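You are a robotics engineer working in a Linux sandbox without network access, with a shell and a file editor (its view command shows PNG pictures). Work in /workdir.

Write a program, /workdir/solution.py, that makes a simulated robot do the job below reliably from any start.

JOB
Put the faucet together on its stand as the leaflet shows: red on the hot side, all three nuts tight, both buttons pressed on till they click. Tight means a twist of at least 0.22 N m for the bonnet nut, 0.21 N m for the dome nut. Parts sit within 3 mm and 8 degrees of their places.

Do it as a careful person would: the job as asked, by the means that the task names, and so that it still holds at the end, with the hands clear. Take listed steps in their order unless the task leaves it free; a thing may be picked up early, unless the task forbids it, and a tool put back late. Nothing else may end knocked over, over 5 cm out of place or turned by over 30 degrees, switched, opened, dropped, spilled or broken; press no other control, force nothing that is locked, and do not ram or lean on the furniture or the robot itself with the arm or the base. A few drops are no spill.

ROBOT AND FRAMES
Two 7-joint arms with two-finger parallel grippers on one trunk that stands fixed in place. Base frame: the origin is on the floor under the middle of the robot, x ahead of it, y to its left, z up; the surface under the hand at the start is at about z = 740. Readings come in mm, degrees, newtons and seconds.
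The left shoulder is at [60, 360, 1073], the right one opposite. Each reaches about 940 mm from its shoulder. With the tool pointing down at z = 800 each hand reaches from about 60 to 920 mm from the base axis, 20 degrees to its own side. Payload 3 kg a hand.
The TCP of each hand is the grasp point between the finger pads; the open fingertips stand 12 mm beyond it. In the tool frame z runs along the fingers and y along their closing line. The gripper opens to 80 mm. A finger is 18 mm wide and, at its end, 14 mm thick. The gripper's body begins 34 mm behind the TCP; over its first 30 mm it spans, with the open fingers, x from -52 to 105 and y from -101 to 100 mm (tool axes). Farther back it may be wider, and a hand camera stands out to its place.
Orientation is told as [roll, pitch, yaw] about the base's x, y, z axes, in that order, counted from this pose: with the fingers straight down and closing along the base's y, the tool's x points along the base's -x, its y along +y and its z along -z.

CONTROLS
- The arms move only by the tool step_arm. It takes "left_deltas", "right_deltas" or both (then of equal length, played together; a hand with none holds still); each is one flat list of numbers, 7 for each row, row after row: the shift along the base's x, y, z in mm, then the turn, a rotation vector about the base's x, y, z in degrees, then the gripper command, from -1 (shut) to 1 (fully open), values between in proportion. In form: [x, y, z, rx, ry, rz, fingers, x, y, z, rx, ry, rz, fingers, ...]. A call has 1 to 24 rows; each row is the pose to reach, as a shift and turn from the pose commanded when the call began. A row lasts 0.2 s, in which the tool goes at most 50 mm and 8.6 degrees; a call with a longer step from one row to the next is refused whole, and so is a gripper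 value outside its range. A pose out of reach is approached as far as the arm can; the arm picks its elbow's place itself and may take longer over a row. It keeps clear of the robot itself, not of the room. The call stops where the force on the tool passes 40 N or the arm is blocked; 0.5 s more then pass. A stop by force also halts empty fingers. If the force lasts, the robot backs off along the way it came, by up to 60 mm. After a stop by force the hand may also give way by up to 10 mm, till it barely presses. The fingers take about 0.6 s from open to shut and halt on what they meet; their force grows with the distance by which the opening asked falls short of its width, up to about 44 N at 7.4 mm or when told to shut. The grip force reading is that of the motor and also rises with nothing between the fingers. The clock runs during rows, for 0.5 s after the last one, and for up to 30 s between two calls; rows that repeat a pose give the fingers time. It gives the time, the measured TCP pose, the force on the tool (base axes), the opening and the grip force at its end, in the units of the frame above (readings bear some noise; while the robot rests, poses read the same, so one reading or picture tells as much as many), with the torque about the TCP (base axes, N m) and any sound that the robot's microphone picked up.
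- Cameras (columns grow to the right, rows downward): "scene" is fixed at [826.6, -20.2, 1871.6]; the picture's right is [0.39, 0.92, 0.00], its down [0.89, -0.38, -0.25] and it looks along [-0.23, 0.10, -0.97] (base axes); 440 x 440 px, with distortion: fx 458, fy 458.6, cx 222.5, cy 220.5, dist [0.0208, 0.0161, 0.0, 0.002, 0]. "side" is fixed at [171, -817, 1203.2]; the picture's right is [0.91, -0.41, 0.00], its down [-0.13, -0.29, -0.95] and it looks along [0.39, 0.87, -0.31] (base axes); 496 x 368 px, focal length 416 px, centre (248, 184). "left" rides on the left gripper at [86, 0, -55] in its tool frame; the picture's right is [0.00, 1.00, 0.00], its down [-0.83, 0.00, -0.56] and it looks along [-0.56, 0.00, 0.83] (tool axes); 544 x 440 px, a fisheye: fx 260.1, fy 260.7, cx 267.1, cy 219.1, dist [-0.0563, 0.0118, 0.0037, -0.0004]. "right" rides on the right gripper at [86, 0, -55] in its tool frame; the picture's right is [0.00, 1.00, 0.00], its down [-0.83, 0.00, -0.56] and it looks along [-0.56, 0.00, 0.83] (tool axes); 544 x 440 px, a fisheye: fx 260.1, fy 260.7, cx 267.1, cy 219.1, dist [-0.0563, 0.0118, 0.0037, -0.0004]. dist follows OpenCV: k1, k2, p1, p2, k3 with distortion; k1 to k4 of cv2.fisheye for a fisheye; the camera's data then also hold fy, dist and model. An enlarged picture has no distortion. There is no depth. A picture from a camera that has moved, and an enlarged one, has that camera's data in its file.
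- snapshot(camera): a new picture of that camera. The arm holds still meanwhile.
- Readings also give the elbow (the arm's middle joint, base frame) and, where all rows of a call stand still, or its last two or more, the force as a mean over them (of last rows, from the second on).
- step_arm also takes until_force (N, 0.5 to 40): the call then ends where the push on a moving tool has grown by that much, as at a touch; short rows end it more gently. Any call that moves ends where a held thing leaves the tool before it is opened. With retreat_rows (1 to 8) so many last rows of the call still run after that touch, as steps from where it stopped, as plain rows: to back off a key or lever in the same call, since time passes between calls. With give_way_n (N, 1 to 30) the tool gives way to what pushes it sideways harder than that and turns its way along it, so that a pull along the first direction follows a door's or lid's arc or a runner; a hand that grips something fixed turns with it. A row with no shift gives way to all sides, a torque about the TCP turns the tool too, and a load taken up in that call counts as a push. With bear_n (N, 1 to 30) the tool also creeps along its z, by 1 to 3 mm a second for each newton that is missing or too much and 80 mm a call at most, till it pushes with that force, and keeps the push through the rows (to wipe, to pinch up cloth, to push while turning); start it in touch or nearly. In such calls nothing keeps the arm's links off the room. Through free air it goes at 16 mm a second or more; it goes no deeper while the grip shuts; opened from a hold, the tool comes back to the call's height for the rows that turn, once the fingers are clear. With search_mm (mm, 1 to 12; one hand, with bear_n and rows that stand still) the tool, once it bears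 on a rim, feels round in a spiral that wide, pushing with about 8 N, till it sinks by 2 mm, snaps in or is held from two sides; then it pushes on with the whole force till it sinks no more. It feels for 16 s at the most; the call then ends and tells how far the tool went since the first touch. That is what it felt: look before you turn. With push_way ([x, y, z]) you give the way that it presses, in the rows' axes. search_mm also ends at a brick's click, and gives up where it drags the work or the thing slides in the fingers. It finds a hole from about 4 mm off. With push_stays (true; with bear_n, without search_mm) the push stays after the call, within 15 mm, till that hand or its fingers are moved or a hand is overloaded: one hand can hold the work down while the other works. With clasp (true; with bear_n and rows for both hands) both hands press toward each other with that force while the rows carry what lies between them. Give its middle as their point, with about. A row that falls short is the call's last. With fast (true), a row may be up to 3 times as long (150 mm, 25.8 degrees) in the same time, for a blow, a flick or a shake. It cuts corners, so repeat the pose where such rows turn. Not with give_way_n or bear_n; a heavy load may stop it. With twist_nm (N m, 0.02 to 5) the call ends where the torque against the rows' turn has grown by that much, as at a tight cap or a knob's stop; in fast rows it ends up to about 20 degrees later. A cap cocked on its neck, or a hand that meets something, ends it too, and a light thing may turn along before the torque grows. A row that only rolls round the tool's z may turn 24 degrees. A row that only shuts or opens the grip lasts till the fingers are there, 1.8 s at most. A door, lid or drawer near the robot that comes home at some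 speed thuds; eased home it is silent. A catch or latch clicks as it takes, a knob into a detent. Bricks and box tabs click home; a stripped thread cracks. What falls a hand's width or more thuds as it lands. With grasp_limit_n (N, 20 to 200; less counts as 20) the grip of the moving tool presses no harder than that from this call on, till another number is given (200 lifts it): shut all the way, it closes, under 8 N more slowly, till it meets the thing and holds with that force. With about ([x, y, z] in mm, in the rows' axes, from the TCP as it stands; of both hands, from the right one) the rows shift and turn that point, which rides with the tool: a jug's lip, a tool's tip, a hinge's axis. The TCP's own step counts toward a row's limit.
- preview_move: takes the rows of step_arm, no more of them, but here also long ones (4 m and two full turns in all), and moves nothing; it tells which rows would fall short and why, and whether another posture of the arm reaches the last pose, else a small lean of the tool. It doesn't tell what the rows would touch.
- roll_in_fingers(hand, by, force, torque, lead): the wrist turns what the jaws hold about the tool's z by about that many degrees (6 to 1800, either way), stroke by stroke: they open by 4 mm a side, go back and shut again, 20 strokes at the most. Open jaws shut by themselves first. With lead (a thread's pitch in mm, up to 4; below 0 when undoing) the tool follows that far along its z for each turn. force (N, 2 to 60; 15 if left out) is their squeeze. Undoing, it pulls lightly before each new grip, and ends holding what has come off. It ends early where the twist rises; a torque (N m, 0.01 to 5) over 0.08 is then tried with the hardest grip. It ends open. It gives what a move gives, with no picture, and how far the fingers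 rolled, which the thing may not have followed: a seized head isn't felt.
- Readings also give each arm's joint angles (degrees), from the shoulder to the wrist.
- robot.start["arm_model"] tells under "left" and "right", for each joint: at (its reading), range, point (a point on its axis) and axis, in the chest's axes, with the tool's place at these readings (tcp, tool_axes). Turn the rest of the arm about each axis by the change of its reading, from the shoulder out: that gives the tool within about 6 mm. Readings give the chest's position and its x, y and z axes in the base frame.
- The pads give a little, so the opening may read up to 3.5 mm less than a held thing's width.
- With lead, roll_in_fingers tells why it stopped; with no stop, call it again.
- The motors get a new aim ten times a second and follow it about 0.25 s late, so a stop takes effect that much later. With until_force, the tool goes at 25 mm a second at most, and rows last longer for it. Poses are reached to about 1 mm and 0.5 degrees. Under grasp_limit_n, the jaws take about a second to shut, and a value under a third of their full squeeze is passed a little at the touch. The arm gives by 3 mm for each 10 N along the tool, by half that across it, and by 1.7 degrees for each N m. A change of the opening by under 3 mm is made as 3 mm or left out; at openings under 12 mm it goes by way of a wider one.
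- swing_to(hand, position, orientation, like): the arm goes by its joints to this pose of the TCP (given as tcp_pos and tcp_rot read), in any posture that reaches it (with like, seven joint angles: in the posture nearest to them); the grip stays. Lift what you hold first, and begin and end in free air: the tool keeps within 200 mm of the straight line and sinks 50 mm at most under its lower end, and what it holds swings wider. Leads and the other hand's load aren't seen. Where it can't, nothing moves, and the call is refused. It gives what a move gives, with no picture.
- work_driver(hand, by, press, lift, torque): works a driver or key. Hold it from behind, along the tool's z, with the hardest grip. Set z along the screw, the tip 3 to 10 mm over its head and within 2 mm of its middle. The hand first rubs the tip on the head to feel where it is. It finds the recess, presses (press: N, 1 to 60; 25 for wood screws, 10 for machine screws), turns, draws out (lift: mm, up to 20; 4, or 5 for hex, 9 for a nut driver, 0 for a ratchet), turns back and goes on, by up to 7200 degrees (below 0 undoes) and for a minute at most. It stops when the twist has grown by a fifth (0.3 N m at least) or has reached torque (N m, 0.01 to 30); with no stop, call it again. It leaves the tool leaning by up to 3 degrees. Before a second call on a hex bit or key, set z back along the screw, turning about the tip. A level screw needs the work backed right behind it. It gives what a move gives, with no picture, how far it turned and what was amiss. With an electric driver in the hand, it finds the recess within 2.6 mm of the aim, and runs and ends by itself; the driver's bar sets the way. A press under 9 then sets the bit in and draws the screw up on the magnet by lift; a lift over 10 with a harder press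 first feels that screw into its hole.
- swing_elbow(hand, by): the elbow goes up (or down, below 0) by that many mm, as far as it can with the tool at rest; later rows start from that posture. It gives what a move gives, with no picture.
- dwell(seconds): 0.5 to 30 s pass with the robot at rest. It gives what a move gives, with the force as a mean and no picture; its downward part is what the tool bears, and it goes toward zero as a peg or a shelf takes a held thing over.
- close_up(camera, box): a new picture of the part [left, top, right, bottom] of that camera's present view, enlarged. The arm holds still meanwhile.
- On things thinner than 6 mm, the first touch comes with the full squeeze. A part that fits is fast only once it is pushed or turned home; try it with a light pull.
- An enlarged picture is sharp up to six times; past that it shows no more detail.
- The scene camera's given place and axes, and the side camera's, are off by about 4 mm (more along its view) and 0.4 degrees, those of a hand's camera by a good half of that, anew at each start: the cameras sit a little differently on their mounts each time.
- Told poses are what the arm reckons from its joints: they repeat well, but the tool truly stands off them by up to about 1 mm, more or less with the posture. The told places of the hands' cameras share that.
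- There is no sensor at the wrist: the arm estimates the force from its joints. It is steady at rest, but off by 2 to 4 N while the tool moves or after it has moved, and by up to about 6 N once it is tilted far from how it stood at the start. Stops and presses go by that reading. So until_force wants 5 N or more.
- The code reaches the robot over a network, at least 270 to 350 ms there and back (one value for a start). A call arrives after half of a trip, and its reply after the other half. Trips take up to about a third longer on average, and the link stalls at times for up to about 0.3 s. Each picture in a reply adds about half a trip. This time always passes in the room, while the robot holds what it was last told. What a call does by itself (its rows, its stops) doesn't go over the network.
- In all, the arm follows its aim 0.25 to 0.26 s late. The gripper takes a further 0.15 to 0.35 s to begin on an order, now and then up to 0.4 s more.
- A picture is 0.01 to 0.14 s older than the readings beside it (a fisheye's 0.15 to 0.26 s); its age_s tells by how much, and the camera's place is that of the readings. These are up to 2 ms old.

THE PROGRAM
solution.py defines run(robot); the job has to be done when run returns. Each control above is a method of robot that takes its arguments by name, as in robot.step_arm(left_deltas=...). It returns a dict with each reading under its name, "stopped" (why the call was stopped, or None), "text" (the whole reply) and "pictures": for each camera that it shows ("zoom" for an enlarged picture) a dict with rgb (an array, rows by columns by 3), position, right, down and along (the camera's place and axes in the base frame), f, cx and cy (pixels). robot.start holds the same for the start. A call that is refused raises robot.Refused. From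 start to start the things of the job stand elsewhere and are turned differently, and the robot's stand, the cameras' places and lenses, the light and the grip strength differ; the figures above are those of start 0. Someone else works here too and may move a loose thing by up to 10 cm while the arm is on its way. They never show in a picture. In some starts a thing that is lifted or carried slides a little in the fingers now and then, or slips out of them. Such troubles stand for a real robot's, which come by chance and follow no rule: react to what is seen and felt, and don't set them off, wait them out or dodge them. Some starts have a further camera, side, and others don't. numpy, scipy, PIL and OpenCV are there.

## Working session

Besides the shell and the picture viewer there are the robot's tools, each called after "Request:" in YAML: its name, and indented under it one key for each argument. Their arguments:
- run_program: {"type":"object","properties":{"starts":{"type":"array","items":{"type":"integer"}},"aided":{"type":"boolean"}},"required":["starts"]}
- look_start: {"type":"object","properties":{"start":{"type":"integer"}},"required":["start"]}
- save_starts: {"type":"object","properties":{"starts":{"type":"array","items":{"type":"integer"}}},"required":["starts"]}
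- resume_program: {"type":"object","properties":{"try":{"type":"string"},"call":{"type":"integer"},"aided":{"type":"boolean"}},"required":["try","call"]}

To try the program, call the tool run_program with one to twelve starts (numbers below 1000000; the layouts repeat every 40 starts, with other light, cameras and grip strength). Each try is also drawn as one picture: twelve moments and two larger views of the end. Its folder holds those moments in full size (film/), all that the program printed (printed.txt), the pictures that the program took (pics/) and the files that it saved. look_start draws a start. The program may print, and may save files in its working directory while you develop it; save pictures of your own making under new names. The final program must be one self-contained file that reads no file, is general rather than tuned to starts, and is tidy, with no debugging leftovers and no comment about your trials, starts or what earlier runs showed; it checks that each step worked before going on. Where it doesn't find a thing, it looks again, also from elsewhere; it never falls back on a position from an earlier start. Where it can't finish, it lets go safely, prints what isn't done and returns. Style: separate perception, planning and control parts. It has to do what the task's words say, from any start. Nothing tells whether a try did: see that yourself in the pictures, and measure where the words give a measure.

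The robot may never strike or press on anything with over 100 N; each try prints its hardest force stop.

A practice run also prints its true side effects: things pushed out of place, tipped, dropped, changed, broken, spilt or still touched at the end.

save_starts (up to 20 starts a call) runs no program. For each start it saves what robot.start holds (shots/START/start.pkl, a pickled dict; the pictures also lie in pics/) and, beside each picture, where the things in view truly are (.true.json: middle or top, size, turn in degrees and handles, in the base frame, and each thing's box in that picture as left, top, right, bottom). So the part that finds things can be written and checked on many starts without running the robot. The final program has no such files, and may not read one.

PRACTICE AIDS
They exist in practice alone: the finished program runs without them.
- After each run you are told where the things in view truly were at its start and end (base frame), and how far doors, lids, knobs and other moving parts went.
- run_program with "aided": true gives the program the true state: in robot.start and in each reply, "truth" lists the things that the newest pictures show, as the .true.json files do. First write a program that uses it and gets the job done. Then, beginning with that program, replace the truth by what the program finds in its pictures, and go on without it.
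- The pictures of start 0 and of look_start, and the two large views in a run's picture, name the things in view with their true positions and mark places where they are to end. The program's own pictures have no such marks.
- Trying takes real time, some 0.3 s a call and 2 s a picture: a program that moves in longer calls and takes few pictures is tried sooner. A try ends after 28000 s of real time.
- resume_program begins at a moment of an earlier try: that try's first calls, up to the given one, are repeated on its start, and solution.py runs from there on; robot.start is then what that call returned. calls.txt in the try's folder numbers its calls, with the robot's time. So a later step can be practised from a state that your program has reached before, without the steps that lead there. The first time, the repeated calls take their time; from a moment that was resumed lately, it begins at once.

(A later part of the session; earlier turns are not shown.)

```bash
cd /workdir/dev; cat p5_control.py; cat harness.py; cat xfull.py; cat build.py
```

```text
# ========================================================================= control

MOST_ROWS = 24
PARK_Z = 1060.0
SWING_ROOM = 110.0          # how far over its travel height the hand is for a swing
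MOST_WINDING = 110.0        # of the first and third joints
GIVE_PER_TORQUE = 1.7       # degrees for each N m


class Trouble(Exception):
    """Something didn't go as it should."""


class Shortfall(Trouble):
    """An arm didn't get to a pose."""


class Link:
    """The robot, with its newest readings."""

    def __init__(self, robot):
        self.robot, self.readings = robot, dict(robot.start)
        self.clicks = 0         # how many it has heard

    def call(self, name, **arguments):
        try:
            reply = getattr(self.robot, name)(**arguments)
        except self.robot.Refused as refusal:
            log('  refused', str(refusal)[:300])
            raise Trouble(f'{name} was refused: {refusal}') from refusal
        self.readings.update(reply)
        self.clicks += any(line.startswith('heard') and ('snap' in line or 'click' in line)
                           for line in reply['text'].splitlines())
        return reply


class Arm:
    """One arm with its gripper and its camera."""

    def __init__(self, link, side):
        self.link, self.side = link, side
        self.outward = 1 if side == 'left' else -1
        self.reach, self.camera = Reach(link.readings, side), Camera()
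        self.aim = self.pose            # the pose last asked for
        self.commanded = self.pose      # the pose that the robot counts its rows from
        self.fingers = 1.0              # the gripper's command
        self.load, self.width = None, 0.0       # the thing in the fingers, in the tool frame, and its width there
        picture = link.readings['pictures'][side]
        self.lens = {key: picture[key] for key in ('f', 'cx', 'cy', 'dist')}
        self.picture_size = np.array(picture['rgb'].shape[1::-1])
        self.eye = inverse(self.pose) @ pose_of_picture(picture)

    def reading(self, name):
        return np.array(self.link.readings[f'{self.side}_{name}'])

    @property
    def pose(self):
        angles = Rotation.from_euler('xyz', self.reading('tcp_rot'), degrees=True)
        return frame(self.reading('tcp_pos'), angles.as_matrix() @ TOOL_DOWN)

    @property
    def opening(self):
        return float(self.reading('opening'))

    @property
    def hand(self):
        return Thing(gripper(self.opening), self.pose)

    @property
    def held(self):
        return Thing(self.load.shape, self.pose @ self.load.pose)

    @property
    def wound(self):
        """Whether the first and third joints have wound up against each other."""
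        return np.abs(self.reading('joint angles')[[0, 2]]).max() > MOST_WINDING

    def rows(self, poses):
        origin = self.commanded
        return [float(number) for pose in poses for number in
                (*(pose - origin)[:3, 3], *rotvec_of(pose[:3, :3] @ origin[:3, :3].T), self.fingers)]

    def follow(self, poses, **options):
        """Go through the poses, a row each; tells why the arm stopped, if it did."""
        for first in range(0, len(poses), MOST_ROWS - 4):
            part = poses[first:first + MOST_ROWS - 4]
            reply = self.link.call('step_arm', **{f'{self.side}_deltas': self.rows(part)}, **options)
            short = 'out of reach' in reply['text'] and np.linalg.norm((self.pose - part[-1])[:3, 3]) > 8
            self.aim = self.commanded = self.pose if reply['stopped'] or short else part[-1]
            if reply['stopped']:
                return reply['stopped']
            if short:
                log('  short', extra(reply)[:150], self.reading('joint angles'))
                raise Shortfall(f'the {self.side} arm can not reach a pose')
        return None

    def move(self, *goals, step=45.0):
        """Go straight to each goal in turn, through free air."""
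        for way in (goals, goals[-1:]):
            poses = [self.aim]
            for goal in way:
                poses += self.reach.route(poses[-1], goal, step)
            stopped = self.follow(poses[1:])
            if stopped:
                raise Trouble(f'the {self.side} arm was stopped: {stopped}')
            if self.settle():
                return
            if np.linalg.norm((self.pose - goals[-1])[:3, 3]) > 15:
                break
        self.aim = self.pose
        raise Shortfall(f'the {self.side} arm fell short of a pose')

    def settle(self):
        """In free air: allow for how far the arm stands off its aim; tells whether that is little."""
        shift, twist = (self.pose - self.aim)[:3, 3], rotvec_of(self.pose[:3, :3] @ self.aim[:3, :3].T)
        arrived = np.linalg.norm(shift) < 2.5 and np.linalg.norm(twist) < 2
        share = 0.6 if arrived else 1.0
        arrived or log('  off', shift, twist)
        self.commanded = frame(self.aim[:3, 3] + share * shift, turn(share * twist) @ self.aim[:3, :3])
        if not arrived:
            self.aim = self.commanded
        return arrived

    def unwind(self):
        """If the arm is wound up: go high up and swing back to the usual posture."""
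        if not self.wound:
            return
        height = travel_height(self.aim, self.load) + SWING_ROOM
        for _ in range(12):         # at a joint's end it gets there only bit by bit
            if self.aim[2, 3] < height - 1:
                with suppress(Shortfall):
                    self.move(at_height(self.aim, height), step=20)
        joints = self.reading('joint angles')
        like = [wrap(joints[0] + joints[2]), joints[1] * np.sign(np.cos(np.radians(joints[2]))), 0, *joints[3:]]
        for shift in (0, 0, 40), (-60, 0, 40), (-60, 80 * self.outward, 0), (-140, 40 * self.outward, 80):
            if self.wound and self.aim[2, 3] > height - 40:
                with suppress(Trouble):
                    self.link.call('swing_to', hand=self.side, position=(self.reading('tcp_pos') + shift).tolist(),
                                   orientation=self.reading('tcp_rot').tolist(), like=[float(angle) for angle in like])
                    self.aim = self.commanded = self.pose
                log('  unwound', joints, self.reading('joint angles'))

    def travel(self, goal):
        """Go up, over everything on the table, and down to a goal."""
        height = max(travel_height(self.aim, self.load), travel_height(goal, self.load))
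        over = at_height(goal, max(height, goal[2, 3]))
        try:
            self.move(*[at_height(self.aim, height)] * bool(self.aim[2, 3] < height), over)
        except Shortfall:
            if not self.wound:
                raise
        self.unwind()
        if self.aim[2, 3] < height - 5:
            raise Shortfall(f'the {self.side} arm can not get up')
        for pose in over, goal:
            if not np.allclose(self.aim, pose, atol=0.01):
                self.move(pose)

    def park(self):
        rest = tool_pose((380, 520 * self.outward, PARK_Z))
        if np.linalg.norm(self.aim - rest) > 10:
            self.travel(rest)

    def feel(self, shift, force=8.0, step=2.0):
        """Move by a shift till something is touched; tells whether something was."""
        start = self.aim
        stopped = self.follow(self.reach.route(start, shifted(start, shift), step), until_force=force)
        if stopped and 'line' in stopped:
            way = unit(shift)
            self.aim = self.commanded = shifted(start, way * (way @ (self.pose - start)[:3, 3]))
        return bool(stopped)

    def drive(self, tool, force):
        """Push the tool straight down to a pose, as far as a force takes it; tells how far it fell short."""
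        rest = self.reading('force')[2]
        for _ in range(int((self.pose - tool)[2, 3] / 8) + 8):
            miss, spare = (tool - self.pose)[:3, 3], force - (self.reading('force')[2] - rest)
            if miss[2] > -0.5 or spare < 1:
                break
            depth = max(miss[2], -10 if spare > 5 else -0.4 * spare)
            lead = (self.aim - tool)[:2, 3]
            aside = np.clip(lead + np.clip(0.7 * miss[:2], -0.8, 0.8), -1.8, 1.8) - lead
            if self.feel(np.append(aside, depth), max(5.0, spare), 1.5):
                break
        log('    drive', (self.pose - tool)[:3, 3], self.reading('force'))
        self.relax()
        return (self.pose - tool)[2, 3]

    def wiggle(self, tool, radius):
        """Bear down on something while going round a pose and twisting; tells how far above the pose that ends."""
        centre = at_height(tool, self.pose[2, 3] - 13)
        rounds = [frame(centre[:3, 3] + turn(Z * 45 * k) @ X * radius, turn(Z * radius / 2 * np.sin(k)) @ tool[:3, :3])
                  for k in range(16)]
        self.follow([*self.reach.route(self.aim, centre, 4.5), *rounds, centre])
        log('    wiggled', radius, (self.pose - tool)[:3, 3], self.reading('force'))
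        self.relax()
        return (self.pose - tool)[2, 3]

    def relax(self):
        """Stop pushing."""
        if np.linalg.norm((self.pose - self.aim)[:3, 3]) > 1:
            self.follow([frame(self.pose[:3, 3], self.aim[:3, :3])])

    def twist(self):
        """How hard a turn about the tool's z is resisted: by the torque, and by how far the arm gives."""
        lag = rotvec_of(self.pose[:3, :3].T @ self.aim[:3, :3])[2]
        return (-self.reading('wrist_torque') @ self.pose[:3, 2] + lag / GIVE_PER_TORQUE) / 2

    def set_opening(self, width):
        """The fingers go to this opening during the next move."""
        self.fingers = float(np.clip(width / 40 - 1, -1, 1))

    def open(self, width):
        self.set_opening(width)
        self.load = None
        self.follow([self.aim])

    def shut(self, force=200.0):
        self.set_opening(0)
        self.follow([self.aim], grasp_limit_n=force)

    def grip(self, thing, width):
        """Shut the fingers on a thing."""
        self.shut()
        self.width = width
        if not self.holds():
            raise Trouble(f'the fingers missed the {thing.shape.name}')

    def holds(self):
        return self.fingers == -1 and self.width - 4.5 < self.opening < self.width + 2.5

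    def rise(self):
        """Go straight up to where the hand is clear of everything."""
        self.relax()
        self.unwind()
        height = travel_height(self.aim, self.load)
        if self.aim[2, 3] < height:
            self.move(at_height(self.aim, height), step=20)

    def close_up(self, box):
        box = np.clip(np.rint(box), 0, np.tile(self.picture_size, 2)).astype(int)
        reply = self.link.call('close_up', camera=self.side, box=box.tolist())
        return View(reply['pictures']['zoom'], self.camera, self.hand)

    def look(self, point, span):
        """A view of what lies within a span of a point."""
        ray = carry(inverse(self.pose @ self.eye), point)
        angle = np.arctan2(np.hypot(*ray[:2]), ray[2])
        bent = angle * (1 + np.dot(self.lens['dist'], angle ** np.array([2, 4, 6, 8])))
        centre = np.array([self.lens['cx'], self.lens['cy']]) + self.lens['f'] * bent * unit(ray[:2])
        half = self.lens['f'] * np.clip(np.arctan2(span, np.linalg.norm(ray)), 0.15, 0.7)
        centre = np.clip(centre, half, self.picture_size - half)
        return self.close_up([*(centre - half), *(centre + half)])



# ---- dev harness
import pickle, io, base64, zlib, time
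from PIL import Image
np.set_printoptions(precision=2, suppress=True, linewidth=200)
def nm(sh): return sh.name + ('' if sh.tumbled_from is None else '/up' if sh.round else '/side')
SHAPES = {nm(s): s for s in [STAND, HOLDER, RACK, LEAFLET, *LOOSE_PARTS, *ON_ITS_SIDE.values(), *UPSIDE_DOWN.values()]}
class Counted:
    def __init__(s, robot, n=0): s.r, s.n, s.start, s.Refused, s.last = robot, n, robot.start, robot.Refused, robot.start
    def __getattr__(s, k):
        def f(**a):
            s.n += 1; r = getattr(s.r, k)(**a); s.last = r
            try: note(s.n, k, a, r)
            except Exception as e: print('note failed', repr(e))
            return r
        return f
def note(n, k, a, r):
    with open('replies.txt', 'a') as fh:
        h = 'left' if 'left_deltas' in a or 'left' in (a.get('camera'), a.get('hand')) else 'right'; d = a.get(h + '_deltas', [])
        opts = {x: round(float(y), 1) if isinstance(y, float) else y for x, y in a.items() if 'deltas' not in x and x != 'camera'}
        if k == 'close_up': fh.write('%d close_up %s\n   truth %s\n' % (n, h[0], [(t['name'], t['centre'], t['tilt']) for t in r.get('truth', []) if np.linalg.norm(np.subtract(t['centre'], r['pictures']['zoom']['position'])) < 200]))
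        else: fh.write('%d %s %s rows%d %s %s -> %s %s F%s o%s j%s %s\n' % (n, k, h[0], len(d) // 7, np.round(d[-7:], 1).tolist(), opts, r.get(h + '_tcp_pos'), r.get(h + '_tcp_rot'), r.get(h + '_force'), r.get(h + '_opening'), np.round(r.get(h + '_joint angles', [])).astype(int).tolist(), extra(r)))
    if 'heard' in r.get('text', ''): print('   [%d]' % n, extra(r)[:80])
def extra(r):
    return ' | '.join(l[:260] for l in r['text'].split('\n') if not l.startswith(('clock', 'left_', 'right_', 'chest', 'left joints', 'right joints')))
ROBOT = None; SHOWN = [0]
def fmt(a):
    if isinstance(a, Thing): return '%s@%s y%.1f t%.1f s%.2f' % (nm(a.shape), a.position.round(1), heading(a.pose[:, 0]), tilt_of(a.pose), a.score)
    if isinstance(a, (float, np.floating)): return '%.2f' % a
    return str(a)
def log(*a, show=None):
    print('[%d]' % ROBOT.n, *map(fmt, a))
    if show:
        view, things = show[:2]; im = view.rgb.astype(np.uint8).copy()
        for t in things:
            for u in Trace(view, t, show[2] if len(show) > 2 else ()).pixels: cv2.circle(im, tuple((u * 16).astype(int).tolist()), 12, (255, 0, 255), -1, cv2.LINE_AA, 4)
        Image.fromarray(im).save('v%03d.jpg' % ROBOT.n, quality=88)
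class P(pickle.Pickler):
    def persistent_id(s, o):
        if isinstance(o, Shape): return nm(o)
        if isinstance(o, Link): return 'link'
        if isinstance(o, type) and o.__module__ == Link.__module__: return 'class ' + o.__name__
class U(pickle.Unpickler):
    def persistent_load(s, k): return s.link if k == 'link' else globals()[k[6:]] if k.startswith('class ') else SHAPES[k]
def save(job, name, **more):
    with open('ck_%s_%d.pkl' % (name, ROBOT.n), 'wb') as f: P(f).dump((ROBOT.n, {k: v for k, v in job.__dict__.items() if k != 'views'}, more))
    print('[%d] checkpoint %s' % (ROBOT.n, name))
def begin(robot):
    global ROBOT
    ROBOT = Counted(robot)
    if not CHECKPOINT: return Job(ROBOT), {}
    u = U(io.BytesIO(base64.b64decode(CHECKPOINT))); u.link = Link(ROBOT); n, d, more = u.load()
    ROBOT.n = n; job = Job.__new__(Job); job.__dict__.update(d)
    job.planner = Planner(job.scene, {a.side: a.reach for a in job.arms})
    for a in job.arms: a.__dict__.setdefault('commanded', a.aim); a.__dict__.setdefault('width', 0)
    job.__dict__.setdefault('surveys', 1); job.scene.__dict__.setdefault('upset', False)
    return job, more
def state(arm, tag=''):
    r = ROBOT.last
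    print('[%d]' % ROBOT.n, tag, 'F', arm.reading('force'), 'T', arm.reading('wrist_torque'), 'o', arm.opening, extra(r).replace("the force on the tool changed by as much as was asked; the commanded pose now lies on the row's line, as far along as the tool got", 'F'))
def side(job, name=None, half=70, up=35):
    p = SIDE; c = job.scene.stand['right'][:3, 3] + Z * up; q = carry(inverse(pose_of_picture(p)), c); u = np.array([p['cx'], p['cy']]) + p['f'] * q[:2] / q[2]; h = p['f'] * half / q[2]
    r = ROBOT.close_up(camera='side', box=[int(x) for x in (*(u - h), *(u + h))]); Image.fromarray(r['pictures']['zoom']['rgb']).save('s%03d.jpg' % ROBOT.n, quality=88)
    print('[%d] side' % ROBOT.n, [(t['name'], t['centre'], t['yaw'], t['tilt'], t['foot_top_z']) for t in r.get('truth', []) if (name is None or name in t['name']) and np.hypot(t['centre'][0] - c[0], t['centre'][1] - c[1]) < 70])
SIDE = dict(position=np.array([171, -817, 1203.2]), right=np.array([0.91, -0.41, 0.00]), down=np.array([-0.13, -0.29, -0.95]), along=np.array([0.39, 0.87, -0.31]), f=416, cx=248, cy=184)
def rel(job, arm, t=''):
    r = inverse(job.scene.stand[arm.side]) @ (arm.held.pose if arm.load else arm.pose)
    state(arm, '%s h %s y%.1f' % (t, r[:3, 3], heading(r[:, 0])))
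def go(job, arm, d, r=(0, 0, 0), **kw):
    arm.link.call('step_arm', **{arm.side + '_deltas': [float(v) for k in (.33, .66, 1, 1, 1) for v in (*(k * np.array(d)), *(k * np.array(r)), arm.fingers)]}, **kw); rel(job, arm, str(d))
    arm.aim = arm.commanded = frame(arm.commanded[:3, 3] + d, turn(np.array(r, float)) @ arm.commanded[:3, :3])
    if ROBOT.last['stopped']: arm.aim = arm.commanded = arm.pose

def fetch(job, step):
    arm = job.fetch(step); goal = job.hover(arm, step); job.align(arm, goal, step.entry + 1.5); return arm, goal
def leave(job, arm, step):
    arm.open(GRIPS[step.shape][1] + 7); side(job, step.shape.name.split()[-1]); arm.move(shifted(arm.aim, Z * 70)); job.scene.built.append(step.part)
def near(arm, name, r=12):
    return [(t['centre'][2], t['yaw']) for t in ROBOT.last.get('truth', []) if name in t['name'] and np.hypot(*(t['centre'] - arm.pose[:3, 3])[:2]) < r]
TRUE = {'gasket': 'deck gasket', 'spout': 'faucet spout', 'handle': 'faucet handle', 'red button': 'red index button', 'blue button': 'blue index button'}
def error(th):
    c = [t for t in ROBOT.last.get('truth', []) if t['name'] == TRUE.get(th.shape.name, th.shape.name)]
    if not c: return ''
    lo, hi = th.shape.skin.min(0), th.shape.skin.max(0); m = carry(th.pose, (lo + hi) / 2); t = min(c, key=lambda t: np.linalg.norm(m - t['centre'])); d = m - t['centre']
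    return '%s %s tilt %s' % ('ERR' if np.linalg.norm(d) > 3 and th.shape is not SPOUT else 'err', d.round(1), t['tilt'])
def check(job, step):
    if not job.scene.stand: return ''
    if step is None: return extra(ROBOT.last)[:300]
    return error(Thing(step.shape, job.scene.stand['right'] @ step.part.pose))
def resume(job):
    done = len(job.scene.built)
    try:
        for step in STEPS[done:]:
            job.attempt(job.carry_out, step); done += 1; save(job, 'step%d' % done)
    except Trouble as trouble: print('Giving up', trouble)
    job.attempt(job.withdraw); print('done', done)
def run(robot):
    job, m = begin(robot)
    try:
        if CHECKPOINT: return resume(job)
        undone = job.assemble()
        try: job.attempt(job.withdraw)
        except Trouble: pass
        print(' ' * 4000); print('UNDONE', [s.title for s in undone][:2], 'clock', job.link.readings['clock'])
    except Exception as e:
        import traceback; print(traceback.format_exc()); print(' ' * 4000); print('CRASH', repr(e)[:200])
import glob,sys,base64
d='/workdir/dev/'
src=''.join(open(f).read().rstrip()+'\n\n\n' for f in sorted(glob.glob(d+'p[0-9]_*.py')))
ck=''
if len(sys.argv)>2:
    f=glob.glob('/workdir/runs/%s*/ck_%s_*.pkl'%(sys.argv[2],sys.argv[3]))[0]; print(f)
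    ck=base64.b64encode(open(f,'rb').read()).decode()
open('/workdir/solution.py','w').write(src+open(d+'harness.py').read()+'CHECKPOINT=%r\n'%ck+open(d+sys.argv[1]).read())
```

```bash
cd /workdir/dev; cat p1_geometry.py p2_shapes.py; cat rv.py off.py
```

```text
"""Put a two-handle faucet together on its stand, in the leaflet's order.

Parts of the program: geometry, shapes (the parts' drawings), perception (finding
shapes in the hand cameras' pictures), planning (grasps that are free and in reach),
control (the arms' motions) and the job's steps.  Units: mm, degrees, N and N m.
"""
from contextlib import suppress
from dataclasses import dataclass, field, replace
from functools import cached_property

import cv2
import numpy as np
from scipy.spatial import cKDTree
from scipy.spatial.transform import Rotation

# ======================================================================== geometry

X, Y, Z = np.eye(3)
TOOL_DOWN = np.diag([-1.0, 1.0, -1.0])


def unit(v):
    v = np.asarray(v, float)
    return v / np.maximum(np.linalg.norm(v, axis=-1, keepdims=True), 1e-9)


def turn(rotvec):
    """The rotation matrix of a rotation vector in degrees."""
    return Rotation.from_rotvec(rotvec, degrees=True).as_matrix()


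def rotvec_of(rotation):
    return Rotation.from_matrix(rotation).as_rotvec(degrees=True)


def turn_between(a, b):
    """The least rotation that takes direction a to direction b."""
    axis = np.cross(a, b)
    return turn(unit(axis) * np.degrees(np.arctan2(np.linalg.norm(axis), np.dot(a, b))))


def frame(position=(0, 0, 0), rotation=None):
    pose = np.eye(4)
    pose[:3, 3] = position
    if rotation is not None:
        pose[:3, :3] = rotation
    return pose


def inverse(pose):
    return frame(-pose[:3, 3] @ pose[:3, :3], pose[:3, :3].T)


def carry(pose, points):
    """Points of a frame, told in that frame's parent."""
    return np.asarray(points, float) @ pose[:3, :3].T + pose[:3, 3]


def shifted(pose, shift):
    return frame(pose[:3, 3] + shift, pose[:3, :3])


def at_height(pose, z):
    return shifted(pose, Z * (z - pose[2, 3]))


def heading(direction):
    return np.degrees(np.arctan2(direction[1], direction[0]))


def tilt_of(pose):
    return np.degrees(np.arccos(np.clip(pose[2, 2], -1, 1)))


def apart(a, b):
    """The level distance between two poses."""
    return np.linalg.norm(a[:2, 3] - b[:2, 3])


def alike(a, b, distance, angle):
    """Whether two poses are within a level distance and an angle of each other."""
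    return apart(a, b) < distance and np.linalg.norm(rotvec_of(a[:3, :3] @ b[:3, :3].T)) < angle


def wrap(angle, period=360.0):
    return (angle + period / 2) % period - period / 2


def ramp(value, low, high):
    return np.clip((value - low) / (high - low), 0, 1)


class Cylinder:
    def __init__(self, start, end, radius):
        self.start, self.end, self.radius = np.array(start, float), np.array(end, float), radius
        self.length = np.linalg.norm(self.end - self.start)
        self.axis = unit(self.end - self.start)
        bulge = radius * np.sqrt(np.maximum(1 - self.axis ** 2, 0))
        self.bounds = np.minimum(self.start, self.end) - bulge, np.maximum(self.start, self.end) + bulge

    def distance(self, points):
        offset = points - (self.start + self.end) / 2
        along = offset @ self.axis
        out = np.sqrt(np.maximum(np.sum(offset ** 2, -1) - along ** 2, 0)) - self.radius
        past = np.abs(along) - self.length / 2
        return np.hypot(np.maximum(out, 0), np.maximum(past, 0)) + np.minimum(np.maximum(out, past), 0)

    def skin(self, spacing):
        rings = [(self.radius, z) for z in np.linspace(0, self.length, int(self.length / spacing) + 2)]
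        rings += [(r, z) for r in np.arange(1, self.radius, spacing) for z in (0, self.length)]
        points = np.vstack([circle(r, z, count=max(6, int(6.3 * r / spacing)))[0] for r, z in rings])
        return carry(frame(self.start, turn_between(Z, self.axis)), points)

    def outline(self, eye):
        """The two straight edges that an eye sees at the cylinder's sides."""
        toward = eye - self.start - self.axis * ((eye - self.start) @ self.axis)
        near = min(self.radius / max(np.linalg.norm(toward), 1e-6), 1.0)
        across = np.cross(self.axis, unit(toward)) * np.sqrt(1 - near ** 2)
        sides = [self.radius * (unit(toward) * near + way * across) for way in (1, -1)]
        return [line(self.start + side, self.end + side, 2.5) for side in sides]


class Box:
    def __init__(self, low, high):
        self.bounds = self.low, self.high = np.array(low, float), np.array(high, float)

    def distance(self, points):
        past = np.maximum(self.low - points, points - self.high)
        return np.linalg.norm(np.maximum(past, 0), axis=-1) + np.minimum(past.max(-1), 0)

    def skin(self, spacing):
        ticks = [np.linspace(a, b, int((b - a) / spacing) + 2) for a, b in zip(self.low, self.high)]
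        points = np.stack(np.meshgrid(*ticks), -1).reshape(-1, 3)
        return points[self.distance(points) > -1e-6]


def line(start, end, spacing=4.0):
    """An edge, as points and their tangents."""
    start, end = np.array(start, float), np.array(end, float)
    count = max(2, int(np.linalg.norm(end - start) / spacing))
    steps = (np.arange(count)[:, None] + 0.5) / count
    return start + steps * (end - start), np.tile(unit(end - start), (count, 1))


def loop(points):
    return points, unit(np.roll(points, -1, 0) - np.roll(points, 1, 0))


def circle(radius, z, x=0.0, y=0.0, count=36, lobes=0, depth=0.0):
    angle = (np.arange(count) + 0.5) * 2 * np.pi / count
    radius = radius - depth * (1 + np.cos(lobes * angle)) / 2
    return loop(np.stack([x + radius * np.cos(angle), y + radius * np.sin(angle), z + 0 * angle], 1))


def rectangle(x0, x1, y0, y1, z, spacing=4.0, corner=0.0):
    return [line((x0 + corner, y, z), (x1 - corner, y, z), spacing) for y in (y0, y1)] + \
           [line((x, y0 + corner, z), (x, y1 - corner, z), spacing) for x in (x0, x1)]


def patch(x0, x1, y0, y1, z, spacing=3.0):
    """Points that fill a level rectangle."""
    xs, ys = np.meshgrid(np.arange(x0 + 1, x1, spacing), np.arange(y0 + 1, y1, spacing))
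    return np.stack([xs.ravel(), ys.ravel(), np.full(xs.size, float(z))], 1)


def band(inner, outer, z, x=0.0, y=0.0):
    """Points that fill a level ring."""
    return np.vstack([circle(r, z, x, y, max(8, int(3 * r)))[0] for r in np.arange(inner, outer + 0.1, 1.5)])


def border(x0, x1, y0, y1, z):
    """Points just outside a level rectangle."""
    return np.vstack([edge[0] for gap in (4, 7) for edge in rectangle(x0 - gap, x1 + gap, y0 - gap, y1 + gap, z)])


# ========================================================================== shapes

TABLE_Z = 740.0
DECK_HEIGHT = 50.0
VALVE_Y, VALVE_TOP, POST_TOP, ROD_X = 51.0, 30.0, 75.0, 22.0


@dataclass(eq=False)
class Shape:
    """A rigid thing in its own frame: z is up and 0 at its foot."""
    name: str
    solids: list
    edges: list = field(default_factory=list)      # sharp edges, as points and tangents
    barrels: list = field(default_factory=list)    # cylinders whose sides show as edges
    paint: list = field(default_factory=list)      # (colour, weight, points); below 0: not that colour
    period: float = 0.0                            # it looks the same after this turn; 0 if round
    rests: tuple = (frame(),)                      # its poses when it lies at the table's origin
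    spacing: float = 4.0                           # of the points that stand for its surface
    leans: bool = False                            # it is long enough to lie half on something else
    tumbled_from: 'Shape' = None                   # the part of which this is the look when it has fallen over

    @property
    def part(self):
        return self.tumbled_from or self

    @property
    def round(self):
        """Whether it hardly matters how it is turned about its z."""
        return self.period <= 90

    @cached_property
    def skin(self):
        return np.vstack([solid.skin(self.spacing) for solid in self.solids])

    @cached_property
    def middle(self):
        """The middle of its main colour, else of its body."""
        points = self.paint[0][2] if self.paint else self.skin
        return (points.min(0) + points.max(0)) / 2

    @cached_property
    def height(self):
        return self.skin[:, 2].max()

    @cached_property
    def radius(self):
        return np.linalg.norm(self.skin[:, :2], axis=1).max()

    @cached_property
    def span(self):
        """How far round its middle a picture of it should reach."""
        return np.abs(self.skin - self.middle).max() + 14

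    def distance(self, points):
        return np.min([solid.distance(points) for solid in self.solids], axis=0)

    def outline(self, eye):
        curves = self.edges + [edge for barrel in self.barrels for edge in barrel.outline(eye)]
        return np.vstack([curve[0] for curve in curves]), np.vstack([curve[1] for curve in curves])


def upright(radius, low, high, x=0.0, y=0.0):
    return Cylinder((x, y, low), (x, y, high), radius)


def disc_paint(colour, inner, outer, z):
    return [(colour, 1.0, band(inner + 1.5, outer - 1.5, z)), (colour, -1.0, band(outer + 4, outer + 7, z))]


def make_stand():
    """Its origin is where the post meets the deck; the hot side is +y and the spout points to -x."""
    valves = [upright(13.8, 0, VALVE_TOP, y=y) for y in (VALVE_Y, -VALVE_Y)]
    hot, cold = (-40.5, -29.7, 34.2, 67.9, 0), (-40.5, -29.7, -67.9, -34.2, 0)
    deck = (-42.2, 46, -100, 100, 0)
    blank = patch(*deck, spacing=5)
    return Shape(
        'stand',
        [Box((-42.2, -100, -10), (46, 100, 0)), Box((-35, -90, -46), (39, 90, -10)),
         Box((-52, -115, -50), (52, 115, -45)), upright(7.9, 0, 63), upright(5, 63, POST_TOP), *valves],
        rectangle(*deck) + rectangle(*hot, 2) + rectangle(*cold, 2),
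        [upright(7.8, 14, 58)] + [upright(13.75, 13, 27, y=y) for y in (VALVE_Y, -VALVE_Y)],
        [('white', 0.6, blank[(np.abs(blank[:, 0] - 2) > 22) | (np.abs(blank[:, 1]) > 75)]),
         ('white', -0.6, border(*deck)), ('red', 0.25, patch(*hot)), ('blue', 0.25, patch(*cold)),
         ('brass', 0.2, np.vstack([band(1, 9, 0, y=y) for y in (VALVE_Y, 0, -VALVE_Y)]))],
        360, (frame(Z * DECK_HEIGHT),))


def make_strip(name, colour, thickness, ribs=()):
    """The gasket and the deck plate: the origin is the middle hole, and the small hole lies at +x."""
    holes = [(14.7, 0, VALVE_Y), (14.7, 0, -VALVE_Y), (8.7, 0, 0), (4.0, ROD_X, 0)]
    outer = (-24, 31, -83, 83, thickness)
    face = patch(-22, 30, -78, 79, thickness)
    for radius, x, y in holes:
        face = face[np.hypot(face[:, 0] - x, face[:, 1] - y) > radius + 1.5]
    return Shape(
        name, [Box((-24, -83, 0), (31, 83, thickness)), *ribs],
        rectangle(*outer, corner=16) + [circle(r, thickness, x, y, 32 if r > 5 else 20) for r, x, y in holes],
        [], [(colour, 1.0, face), (colour, -0.5, border(*outer)),
             (colour, -0.5, np.vstack([band(1, 10, thickness, y=y) for y in (VALVE_Y, -VALVE_Y)]))],
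        360, leans=True)


def make_cartridge(colour):
    return Shape(
        colour + ' cartridge', [upright(9.9, 0, 20), upright(4, 20, 59)],
        [circle(9.8, 19.3), circle(3.9, 58.2, count=16)],
        [upright(9.9, 9, 19), upright(4, 24, 57)], disc_paint(colour, 2.5, 10, 16))


def make_button(colour):
    return Shape(colour + ' button', [upright(10.9, 0, 9.3), upright(9.4, 9.3, 11)],
                 [circle(9.4, 11), circle(10.9, 9.3), circle(10.9, 4.8), circle(10.9, 0)],
                 [upright(10.9, 1, 9)], disc_paint(colour, -0.5, 11, 9))


def make_spout():
    """Its origin is under the hub; the outlet is at -x and the lift rod's guide at +x."""
    bends = [(-13, 0, 29.3), (-60, 0, 50.5), (-95, 0, 55.7), (-105, 0, 38)]
    tubes = [Cylinder(a, b, 9.8) for a, b in zip(bends, bends[1:])]
    solids = [upright(15, 0, 49), upright(7.5, 0, 19, ROD_X), *tubes]
    plane = patch(-130, 45, -15, 85, 0, 2.0)[:, [0, 2, 1]]
    gap = np.min([solid.distance(plane) for solid in solids], axis=0)
    rests = tuple(frame(Z * 15, turn(Y * -3.3) @ turn(X * way)) for way in (90, -90))
    return Shape(
        'spout', solids, [circle(15, 0), circle(15, 49), circle(8.1, 49, count=24),
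                          circle(7.5, 0, ROD_X, count=16), circle(7.5, 19, ROD_X, count=16)],
        solids, [('pale', 1.0, plane[gap < -3]), ('pale', -1.0, plane[(gap > 3) & (gap < 9)])], 360, rests, leans=True)


STAND = make_stand()
GASKET = make_strip('gasket', 'black', 3)
PLATE = make_strip('deck plate', 'pale', 9, [Box((18, y - 1.5, 9), (30, y + 1.5, 14)) for y in (-10, 10)])
SEAT = Shape('valve seat', [upright(9.9, 0, 10)], [circle(9.8, 9.7), circle(9.8, 0.3), circle(4.9, 10, count=20)],
             [upright(9.9, 1, 9)], disc_paint('black', 3, 10, 6))
CARTRIDGES = {colour: make_cartridge(colour) for colour in ('red', 'blue')}
BONNET = Shape('bonnet nut', [upright(17, 0, 16)],
               [circle(18, 15.7, count=72, lobes=12, depth=1.2), circle(5.3, 15.7, count=24)],
               [], disc_paint('brass', 6, 17, 16), 30)
SPOUT = make_spout()
DOME = Shape('dome nut', [upright(14, 0, 14.8), upright(11, 14.8, 18)],
             [circle(11, 18), circle(14, 14.8), circle(13.8, 0)], [], disc_paint('pale', -0.5, 13, 16))
SLEEVE = Shape('trim sleeve', [upright(22.4, 0, 30)], [circle(22.2, 29.8, count=60), circle(5.3, 30, count=24)],
               [], disc_paint('pale', 6, 22, 30))
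HANDLE = Shape('handle', [upright(20.5, 0, 24)],
               [circle(21, 23.8, count=64, lobes=8, depth=1.2), circle(4.5, 24, count=24)],
               [], disc_paint('pale', 5, 20, 24), 45)
BUTTONS = {colour: make_button(colour) for colour in ('red', 'blue')}
ROD = Shape('lift rod', [upright(2.6, 0, 100.7), upright(7.3, 100.7, 113.5), upright(5.5, 113.5, 116)],
            [circle(2.6, 0), circle(7.3, 100.7), circle(7.3, 113.5), circle(5.5, 116)],
            [upright(2.6, 2, 98), upright(7.3, 102, 113)])
ROD_TIP = Shape('rod tip', ROD.solids, [circle(2.6, 0, count=24)], [upright(2.6, 0.5, 14)])
PAST_ROD_TIP = Shape('past the rod tip', ROD.solids, [], [upright(2.6, -14, -3)])
ROD_SOCKET = np.array([55.0, 0.0, 12.0])
HOLDER = Shape('rod holder', [Box((-75, -30, 0), (75, 30, 10)), upright(12, 10, 38, ROD_SOCKET[0]),
                              upright(7, 10, 33, -20.5)],
               [*rectangle(-75, 75, -30, 30, 10), circle(12, 38, ROD_SOCKET[0]), circle(7, 33, -20.5)], [],
               [('dark', 1.0, patch(-74, 75, -29, 30, 10)), ('dark', -1.0, border(-75, 75, -30, 30, 10))], 360)
RACK = Shape('rack', [Box((-75, -50, 0), (75, 50, 6))] + [Box((-75, y - 5, 6), (75, y + 5, 18)) for y in (-30, 30)],
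             rectangle(-75, 75, -50, 50, 6) + [edge for y in (-30, 30) for edge in rectangle(-75, 75, y - 5, y + 5, 18)],
             [], [('brass', 1.0, patch(-74, 75, -49, 50, 8)), ('brass', -1.0, border(-75, 75, -50, 50, 8))], 180)
LEAFLET = Shape('leaflet', [Box((0, -210, 0), (4, 210, 300))],
                [line((0, -210, 0), (0, 210, 0), 8)] + [line((0, y, 0), (0, y, 90)) for y in (-210, 210)], [],
                [('white', 1.0, patch(2, 14, -205, 205, 0)[:, [2, 1, 0]]),
                 ('white', -0.7, patch(-28, -6, -205, 205, 0)[:, [2, 1, 0]]),
                 ('white', -0.3, np.vstack([patch(2, 14, y, y + 24, 0) for y in (-240, 216)])[:, [2, 1, 0]])],
                360, (frame(Z * 2, turn(Y * 35)),), spacing=12)

LOOSE_PARTS = {GASKET: 1, PLATE: 1, SEAT: 2, CARTRIDGES['red']: 1, CARTRIDGES['blue']: 1, BONNET: 2, SPOUT: 1,
               DOME: 1, SLEEVE: 2, HANDLE: 2, BUTTONS['red']: 1, BUTTONS['blue']: 1, ROD: 1}

# The edges that show at a round part's foot, and its colour.
FEET = {SEAT: ([circle(4.9, 0, count=20)], 'black'),
        BONNET: ([circle(18, 0.3, count=72, lobes=12, depth=1.2), circle(14.7, 0, count=48)], 'brass'),
        DOME: ([circle(14, 0), circle(5, 0, count=24)], 'pale'),
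        SLEEVE: ([circle(22.2, 0.2, count=60), circle(20, 0, count=60)], 'pale'),
        HANDLE: ([circle(21, 0.2, count=64, lobes=8, depth=1.2), circle(4.5, 0, count=24)], 'pale'),
        ROD: ([], 'pale'), **{shape: ([circle(9.8, 0.3)], colour) for colour, shape in CARTRIDGES.items()},
        **{shape: ([circle(4.3, 0, count=30)], colour) for colour, shape in BUTTONS.items()}}


def on_its_side(shape):
    foot, colour = FEET[shape]
    plane = patch(-shape.radius - 9, shape.radius + 9, -9, shape.height + 9, 0, 1.0)[:, [0, 2, 1]]
    gap, stem = shape.distance(plane), (plane[:, 2] > 20) & (shape in CARTRIDGES.values())
    paint = [(colour, 1.0, plane[(gap < -1.2) & ~stem]), (colour, -1.0, plane[(gap > 3) & (gap < 7)])]
    if stem.any():
        paint = [(colour, 0.6, paint[0][2]), ('brass', 0.6, plane[(gap < -1.2) & stem]), paint[1]]
    rest = frame(Z * 2.6, turn(X * 87.3)) if shape is ROD else frame(Z * shape.radius, turn(X * 90))
    return replace(shape, edges=shape.edges + foot, barrels=shape.solids, paint=paint, period=360, rests=(rest,),
                   leans=shape is ROD, tumbled_from=shape)


def upside_down(shape):
    foot, colour = FEET[shape]
    return replace(shape, edges=foot + [circle(10.9, 0)] * (shape in BUTTONS.values()), barrels=[],
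                   paint=disc_paint(colour, 4, shape.radius, 2), rests=(frame(Z * shape.height, turn(X * 180)),),
                   tumbled_from=shape)


ON_ITS_SIDE = {shape: on_its_side(shape) for shape in FEET}
UPSIDE_DOWN = {shape: upside_down(shape) for shape in (BONNET, DOME, SLEEVE, *BUTTONS.values())}
EITHER_WAY_UP = (SEAT, HANDLE)


def looks_of(part):
    """The shapes that a part may show on the table."""
    return [part] * (part is not ROD) + [forms[part] for forms in (ON_ITS_SIDE, UPSIDE_DOWN) if part in forms]


@dataclass(eq=False)
class Thing:
    shape: Shape
    pose: np.ndarray
    score: float = 0.0

    @property
    def position(self):
        return self.pose[:3, 3]

    @property
    def skin(self):
        return carry(self.pose, self.shape.skin)

    @property
    def middle(self):
        return carry(self.pose, self.shape.middle)

    def distance(self, points):
        return self.shape.distance(carry(inverse(self.pose), points))


FINGERTIP = 12.0
PALM = [Box((-20, -101, -62), (20, 101, -35)), Box((-29, -102, -112), (29, 102, -62)),
        Box((-53, -15, -86), (-28, 15, -45)), Box((73, -16, -88), (111, 16, -49)), Box((28, -8, -102), (76, 8, -70)),
        upright(55, -260, -112)]


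def gripper(opening):
    """The hand's shape in the tool frame."""
    fingers = []
    for way in (1, -1):
        for width, inner, outer, back, front in ((9, 0, 14.5, -9, FINGERTIP), (10.5, 6, 21, -18, -9),
                                                 (11, 10, 27, -36, -18)):
            near, far = sorted(way * (opening / 2 + y) for y in (inner, outer))
            fingers.append(Box((-width, near, back), (width, far, front)))
    return Shape('gripper', fingers + PALM)


from off import *
import json,re
def pic(run,n):
    calls=[int(l.split()[0]) for l in open('/workdir/runs/%s/replies.txt'%run,errors='ignore') if ' close_up ' in l]
    f=sorted(glob.glob('/workdir/runs/%s/pics/*_zoom.json'%run),key=lambda x:int(x.split('/')[-1].split('_')[0]))[calls.index(n)]
    j={k:np.array(v) if isinstance(v,list) else v for k,v in json.load(open(f)).items()}; j['rgb']=np.array(Image.open(f.replace('.json','.png')).convert('RGB')); return j
def state(run,n,side):
    last=None
    for l in open('/workdir/runs/%s/replies.txt'%run,errors='ignore'):
        m=re.match(r'(\d+) (?:step_arm|swing_to) (.) .*-> (\[.*?\]) (\[.*?\]) F.*? o([\d.]+) ',l)
        if m and int(m[1])<=n and m[2]==side[0]: last=m
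    return frame(eval(last[3]),Rotation.from_euler('xyz',eval(last[4]),degrees=True).as_matrix()@TOOL_DOWN),float(last[5])
def view(job,run,n,side):
    pose,o=state(run,n,side); return View(pic(run,n),job.arm(side).camera,Thing(gripper(o),pose))
from viz import *
import lib,pickle,glob,data
np.set_printoptions(precision=2,suppress=True,linewidth=200)
def nm(sh): return sh.name + ('' if sh.tumbled_from is None else '/up' if sh.round else '/side')
SHAPES = {nm(s): s for s in [STAND, HOLDER, RACK, LEAFLET, *LOOSE_PARTS, *ON_ITS_SIDE.values(), *UPSIDE_DOWN.values()]}
class U(pickle.Unpickler):
    def persistent_load(s,k): return None if k=='link' else getattr(lib,k[6:]) if k.startswith('class ') else SHAPES[k]
def ck(run,name):
    n,d,more=U(open(glob.glob('/workdir/runs/%s*/ck_%s_*.pkl'%(run,name))[0],'rb')).load()
    job=Job.__new__(Job); job.__dict__.update(d); job.planner=Planner(job.scene,{a.side:a.reach for a in job.arms}); return job,more
lib.log=lambda *a,**k: print(*a)
def mkscene(s):
    st,fu,lo=pickle.load(open('/workdir/dev/scenes.pkl','rb'))[s]; S=Scene(); S.stand={'left':st,'right':st}; S.furniture=[Thing(SHAPES[n],p) for n,p in fu]; S.loose=[Thing(SHAPES[n],p) for n,p in lo]
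    return S,Planner(S,{a.side:a.reach for a in ck('031','cartridges')[0].arms})
def plot(S,mark=(),size=640,more=()):
    im=np.full((size,size,3),255,np.uint8); k=size/1000
    pts=[(t.skin,(255,0,0) if t in mark else (0,0,255) if t in more else None) for t in [*S.things('right'),*more]]
    for sk,c in pts:
        for p in sk[np.argsort(sk[:,2])]:
            g=int(np.clip(200-(p[2]-740)*1.6,0,200)); cv2.circle(im,(int((500-p[1])*k),int((1200-p[0])*k)),1,c or (g,g,g),-1)
    return im
```

```bash
cd /workdir/dev; ls /workdir/runs | tail -25; ls /workdir/runs/047_start15 | head -30; grep -a close_up /workdir/runs/047_start15/replies.txt | head -50 | tr '\n' ';'; cat t39.py | head -40; cat viz.py lib.py
```

```text
045_start10
045_start11
045_start12
045_start13
045_start16
045_start7
045_start9
046_start10
046_start11
046_start12
046_start14
046_start15
046_start16
046_start17
046_start18
046_start19
047_start15
047_start16
047_start19
048_start19
049_start19
050_start19
051_start16
052_start16
053_start19
calls.txt
film
film.png
pics
printed.txt
replies.txt
solution.py
v053.jpg
3 close_up l;5 close_up l;7 close_up l;9 close_up l;12 close_up r;14 close_up r;16 close_up r;18 close_up r;20 close_up r;22 close_up r;24 close_up r;26 close_up r;28 close_up r;30 close_up r;34 close_up l;36 close_up l;38 close_up l;40 close_up l;42 close_up l;44 close_up l;46 close_up l;47 close_up l;49 close_up l;53 close_up l;59 close_up l;61 close_up l;63 close_up l;65 close_up l;68 close_up r;70 close_up r;72 close_up r;74 close_up r;77 close_up l;79 close_up l;81 close_up l;83 close_up l;86 close_up r;88 close_up r;90 close_up r;92 close_up r;98 close_up l;100 close_up l;102 close_up l;104 close_up l;107 close_up r;109 close_up r;111 close_up r;113 close_up r;116 close_up l;118 close_up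 l;import glob,re,numpy as np
for d in sorted(glob.glob('/workdir/runs/04[1-7]_start*')):
    L=open(d+'/printed.txt',errors='ignore').read().split('\n'); stand=None
    try: R={int(l.split()[0]):l for l in open(d+'/replies.txt',errors='ignore') if l[0].isdigit()}
    except: continue
    for i,l in enumerate(L):
        if 'calibrated' in l: stand=np.array(l.split('@[')[1].split(']')[0].split(),float)
        if '] pick ' in l: pk=l
        if 'TROUBLE' in l and ('left the tool' in L[i-1] or 'slipped' in L[i-1]):
            n=int(l[1:l.index(']')]); m=[R[k] for k in range(n,n-3,-1) if '->' in R.get(k,'')][0]; p=np.array(eval(m.split('-> ')[1].split(']')[0]+']'))
            name=pk.split('pick ')[1].split('@')[0]; nxt=[x for x in L[i:] if '] pick '+name.split('/')[0] in x][:1]
            print(d[14:],name,'from',pk.split('@[')[1].split(']')[0],'at',p.round(),'rel',(p-stand)[:2].round(),'next',nxt[0].split('pick ')[1][:52] if nxt else None)
from lib import *
from PIL import Image
def overlay(view,things,screens=(),crop=None,size=None,gamma=1):
    im=(255*(view.rgb/255)**(1/gamma)).astype(np.uint8)
    pts=[Trace(view,t,screens).pixels for t in things]
    allp=np.vstack(pts) if pts and sum(map(len,pts)) else np.array([[0,0],[543,543.]])
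    if crop is None: x0,y0,w=0,0,im.shape[1]
    else:
        c=(allp.min(0)+allp.max(0))/2; w=(allp.max(0)-allp.min(0)).max()*crop; x0,y0=c-w/2
    size=size or int(w); k=size/w
    im=cv2.warpAffine(im,np.array([[k,0,-x0*k],[0,k,-y0*k]],float),(size,size),flags=cv2.INTER_CUBIC)
    for P in pts:
        for u in P: cv2.circle(im,tuple((((u-[x0,y0])*k)*16).astype(int).tolist()),10,(255,0,255),-1,cv2.LINE_AA,4)
    return im
def sheet(ims,cols,out='/tmp/m1.png'):
    h,w=ims[0].shape[:2]; rows=(len(ims)+cols-1)//cols; M=np.zeros((rows*h,cols*w,3),np.uint8)
    for k,im in enumerate(ims): M[k//cols*h:k//cols*h+h,k%cols*w:k%cols*w+w]=cv2.resize(im,(w,h))
    Image.fromarray(M).save(out)
def ortho(view,pose,half,size=600,z=0,gamma=1.3,step=10):
    t=np.linspace(-half,half,size); xx,yy=np.meshgrid(t,-t)
    P=carry(pose,np.stack([xx,yy,xx*0+z],-1)); im=sample(view.rgb,view.project(P)[0]); im=(255*(im/255)**(1/gamma)).astype(np.uint8)
    for g in np.arange(-200,201,step):
        if abs(g)<half:
            for h in np.arange(-200,201,step):
                u=int(round((g+half)/(2*half)*(size-1))); v=int(round((half-h)/(2*half)*(size-1)))
                cv2.circle(im,(u,v),2 if g==0 or h==0 else 1,(255,0,255),-1)
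    return im
import glob,os
_d=os.path.dirname(os.path.abspath(__file__))
for _f in sorted(glob.glob(_d+'/p[0-9]_*.py')): exec(compile(open(_f).read(),_f,'exec'))
```

```bash
cd /workdir/dev; export OMP_NUM_THREADS=1; python t39.py | head -40; python pics.py 047_start15 59 75 8; cat pics.py
```

```text
041_start5 red cartridge from 910.  284.6 740.  at [906. 286. 824.] rel [281. 286.] next red cartridge@[909.8 284.  740. ] y-0.0 t0.0 s0.75 l
041_start5 spout from  653.7 -320.4  754.4 at [ 574. -218.  915.] rel [ -51. -218.] next spout@[ 592.9 -307.7  755.5] y-53.5 t90.7 s0.59 righ
041_start8 red cartridge from 674.  342.6 740.  at [674. 342. 818.] rel [ 48. 343.] next red cartridge@[674.1 343.3 740. ] y0.0 t0.0 s0.79 le
044_start5 spout from  442.5 -206.5  754.9 at [ 358. -161.  786.] rel [-268. -161.] next spout@[ 436.3 -202.1  756.6] y-65.0 t91.3 s0.64 left
044_start8 deck plate from 568.5 313.5 741.  at [565. 313. 785.] rel [-60. 313.] next deck plate@[567.3 313.3 740.2] y-172.0 t1.0 s0.73 le
044_start8 blue cartridge from 735.9 -36.9 740.  at [736. -37. 818.] rel [111. -37.] next blue cartridge@[736.6 -36.8 740. ] y-0.0 t0.0 s0.62 
044_start8 bonnet nut from 439.4 397.2 740.  at [438. 396. 787.] rel [-187.  396.] next bonnet nut@[441.4 398.5 740. ] y0.9 t0.0 s0.79 left 
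045_start10 red cartridge from 530. -40. 740. at [643.  71. 947.] rel [-32.  20.] next red cartridge@[563.   46.2 740. ] y0.0 t0.0 s0.31 le
045_start12 trim sleeve from 810.8  49.8 740.  at [ 448. -102.  877.] rel [-228. -151.] next None
045_start16 bonnet nut from 588.4 196.6 740.  at [605. 158. 917.] rel [-70. 107.] next bonnet nut@[590.5 195.2 740. ] y-3.5 t0.0 s0.68 righ
046_start14 blue cartridge from 604.6 478.3 740.  at [612. 313. 947.] rel [-13. 214.] next blue cartridge/side@[606.2 388.8 749.9] y-29.2 t90.0
046_start14 spout from  460.  -193.5  756.3 at [417. -67. 992.] rel [-208. -166.] next spout@[362.2 -64.  770.3] y158.5 t89.8 s0.46 right y
046_start15 gasket from 625.5 -99.4 806.9 at [624. -51. 880.] rel [-0. 49.] next None
046_start16 deck plate from 913.4 370.2 741.6 at [888. 287. 912.] rel [213. 236.] next deck plate@[907.8 327.  738.1] y5.5 t1.3 s0.67 left 
046_start16 bonnet nut from 451.3 236.1 740.  at [452. 236. 788.] rel [-223.  184.] next bonnet nut@[452.1 235.9 740. ] y16.5 t0.0 s0.77 righ
046_start17 spout from  366.6 -113.   755.2 at [430. -31. 960.] rel [-194. -132.] next spout@[ 385.8 -127.2  753.9] y-142.9 t94.5 s0.53 rig
046_start19 gasket from 625.2 100.6 805.2 at [624.  39. 853.] rel [ -1. -61.] next None
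047_start15 gasket from 692.6 180.4 758.1 at [652.   0. 910.] rel [ 28. 100.] next None
[59, 61, 63, 65, 68, 70, 72, 74]
# pics.py run from to [max] : montage of the close-ups between two calls (overlays where there are)
from rv import *
import sys,os
run,a,b=sys.argv[1],int(sys.argv[2]),int(sys.argv[3]); m=int(sys.argv[4]) if len(sys.argv)>4 else 6
calls=[int(l.split()[0]) for l in open('/workdir/runs/%s/replies.txt'%run,errors='ignore') if ' close_up ' in l]
sel=[c for c in calls if a<=c<=b][-m:]; print(sel); k=3 if len(sel)<=6 else 4; s=440 if k==3 else 340
W=Image.new('RGB',(s*k,s*((len(sel)+k-1)//k)))
for i,n in enumerate(sel):
    f='/workdir/runs/%s/v%03d.jpg'%(run,n)
    W.paste((Image.open(f) if os.path.exists(f) else Image.fromarray(pic(run,n)['rgb'])).resize((s,s)),(s*(i%k),s*(i//k)))
W.save(sys.argv[5] if len(sys.argv)>5 else '/tmp/a.jpg',quality=85)
```

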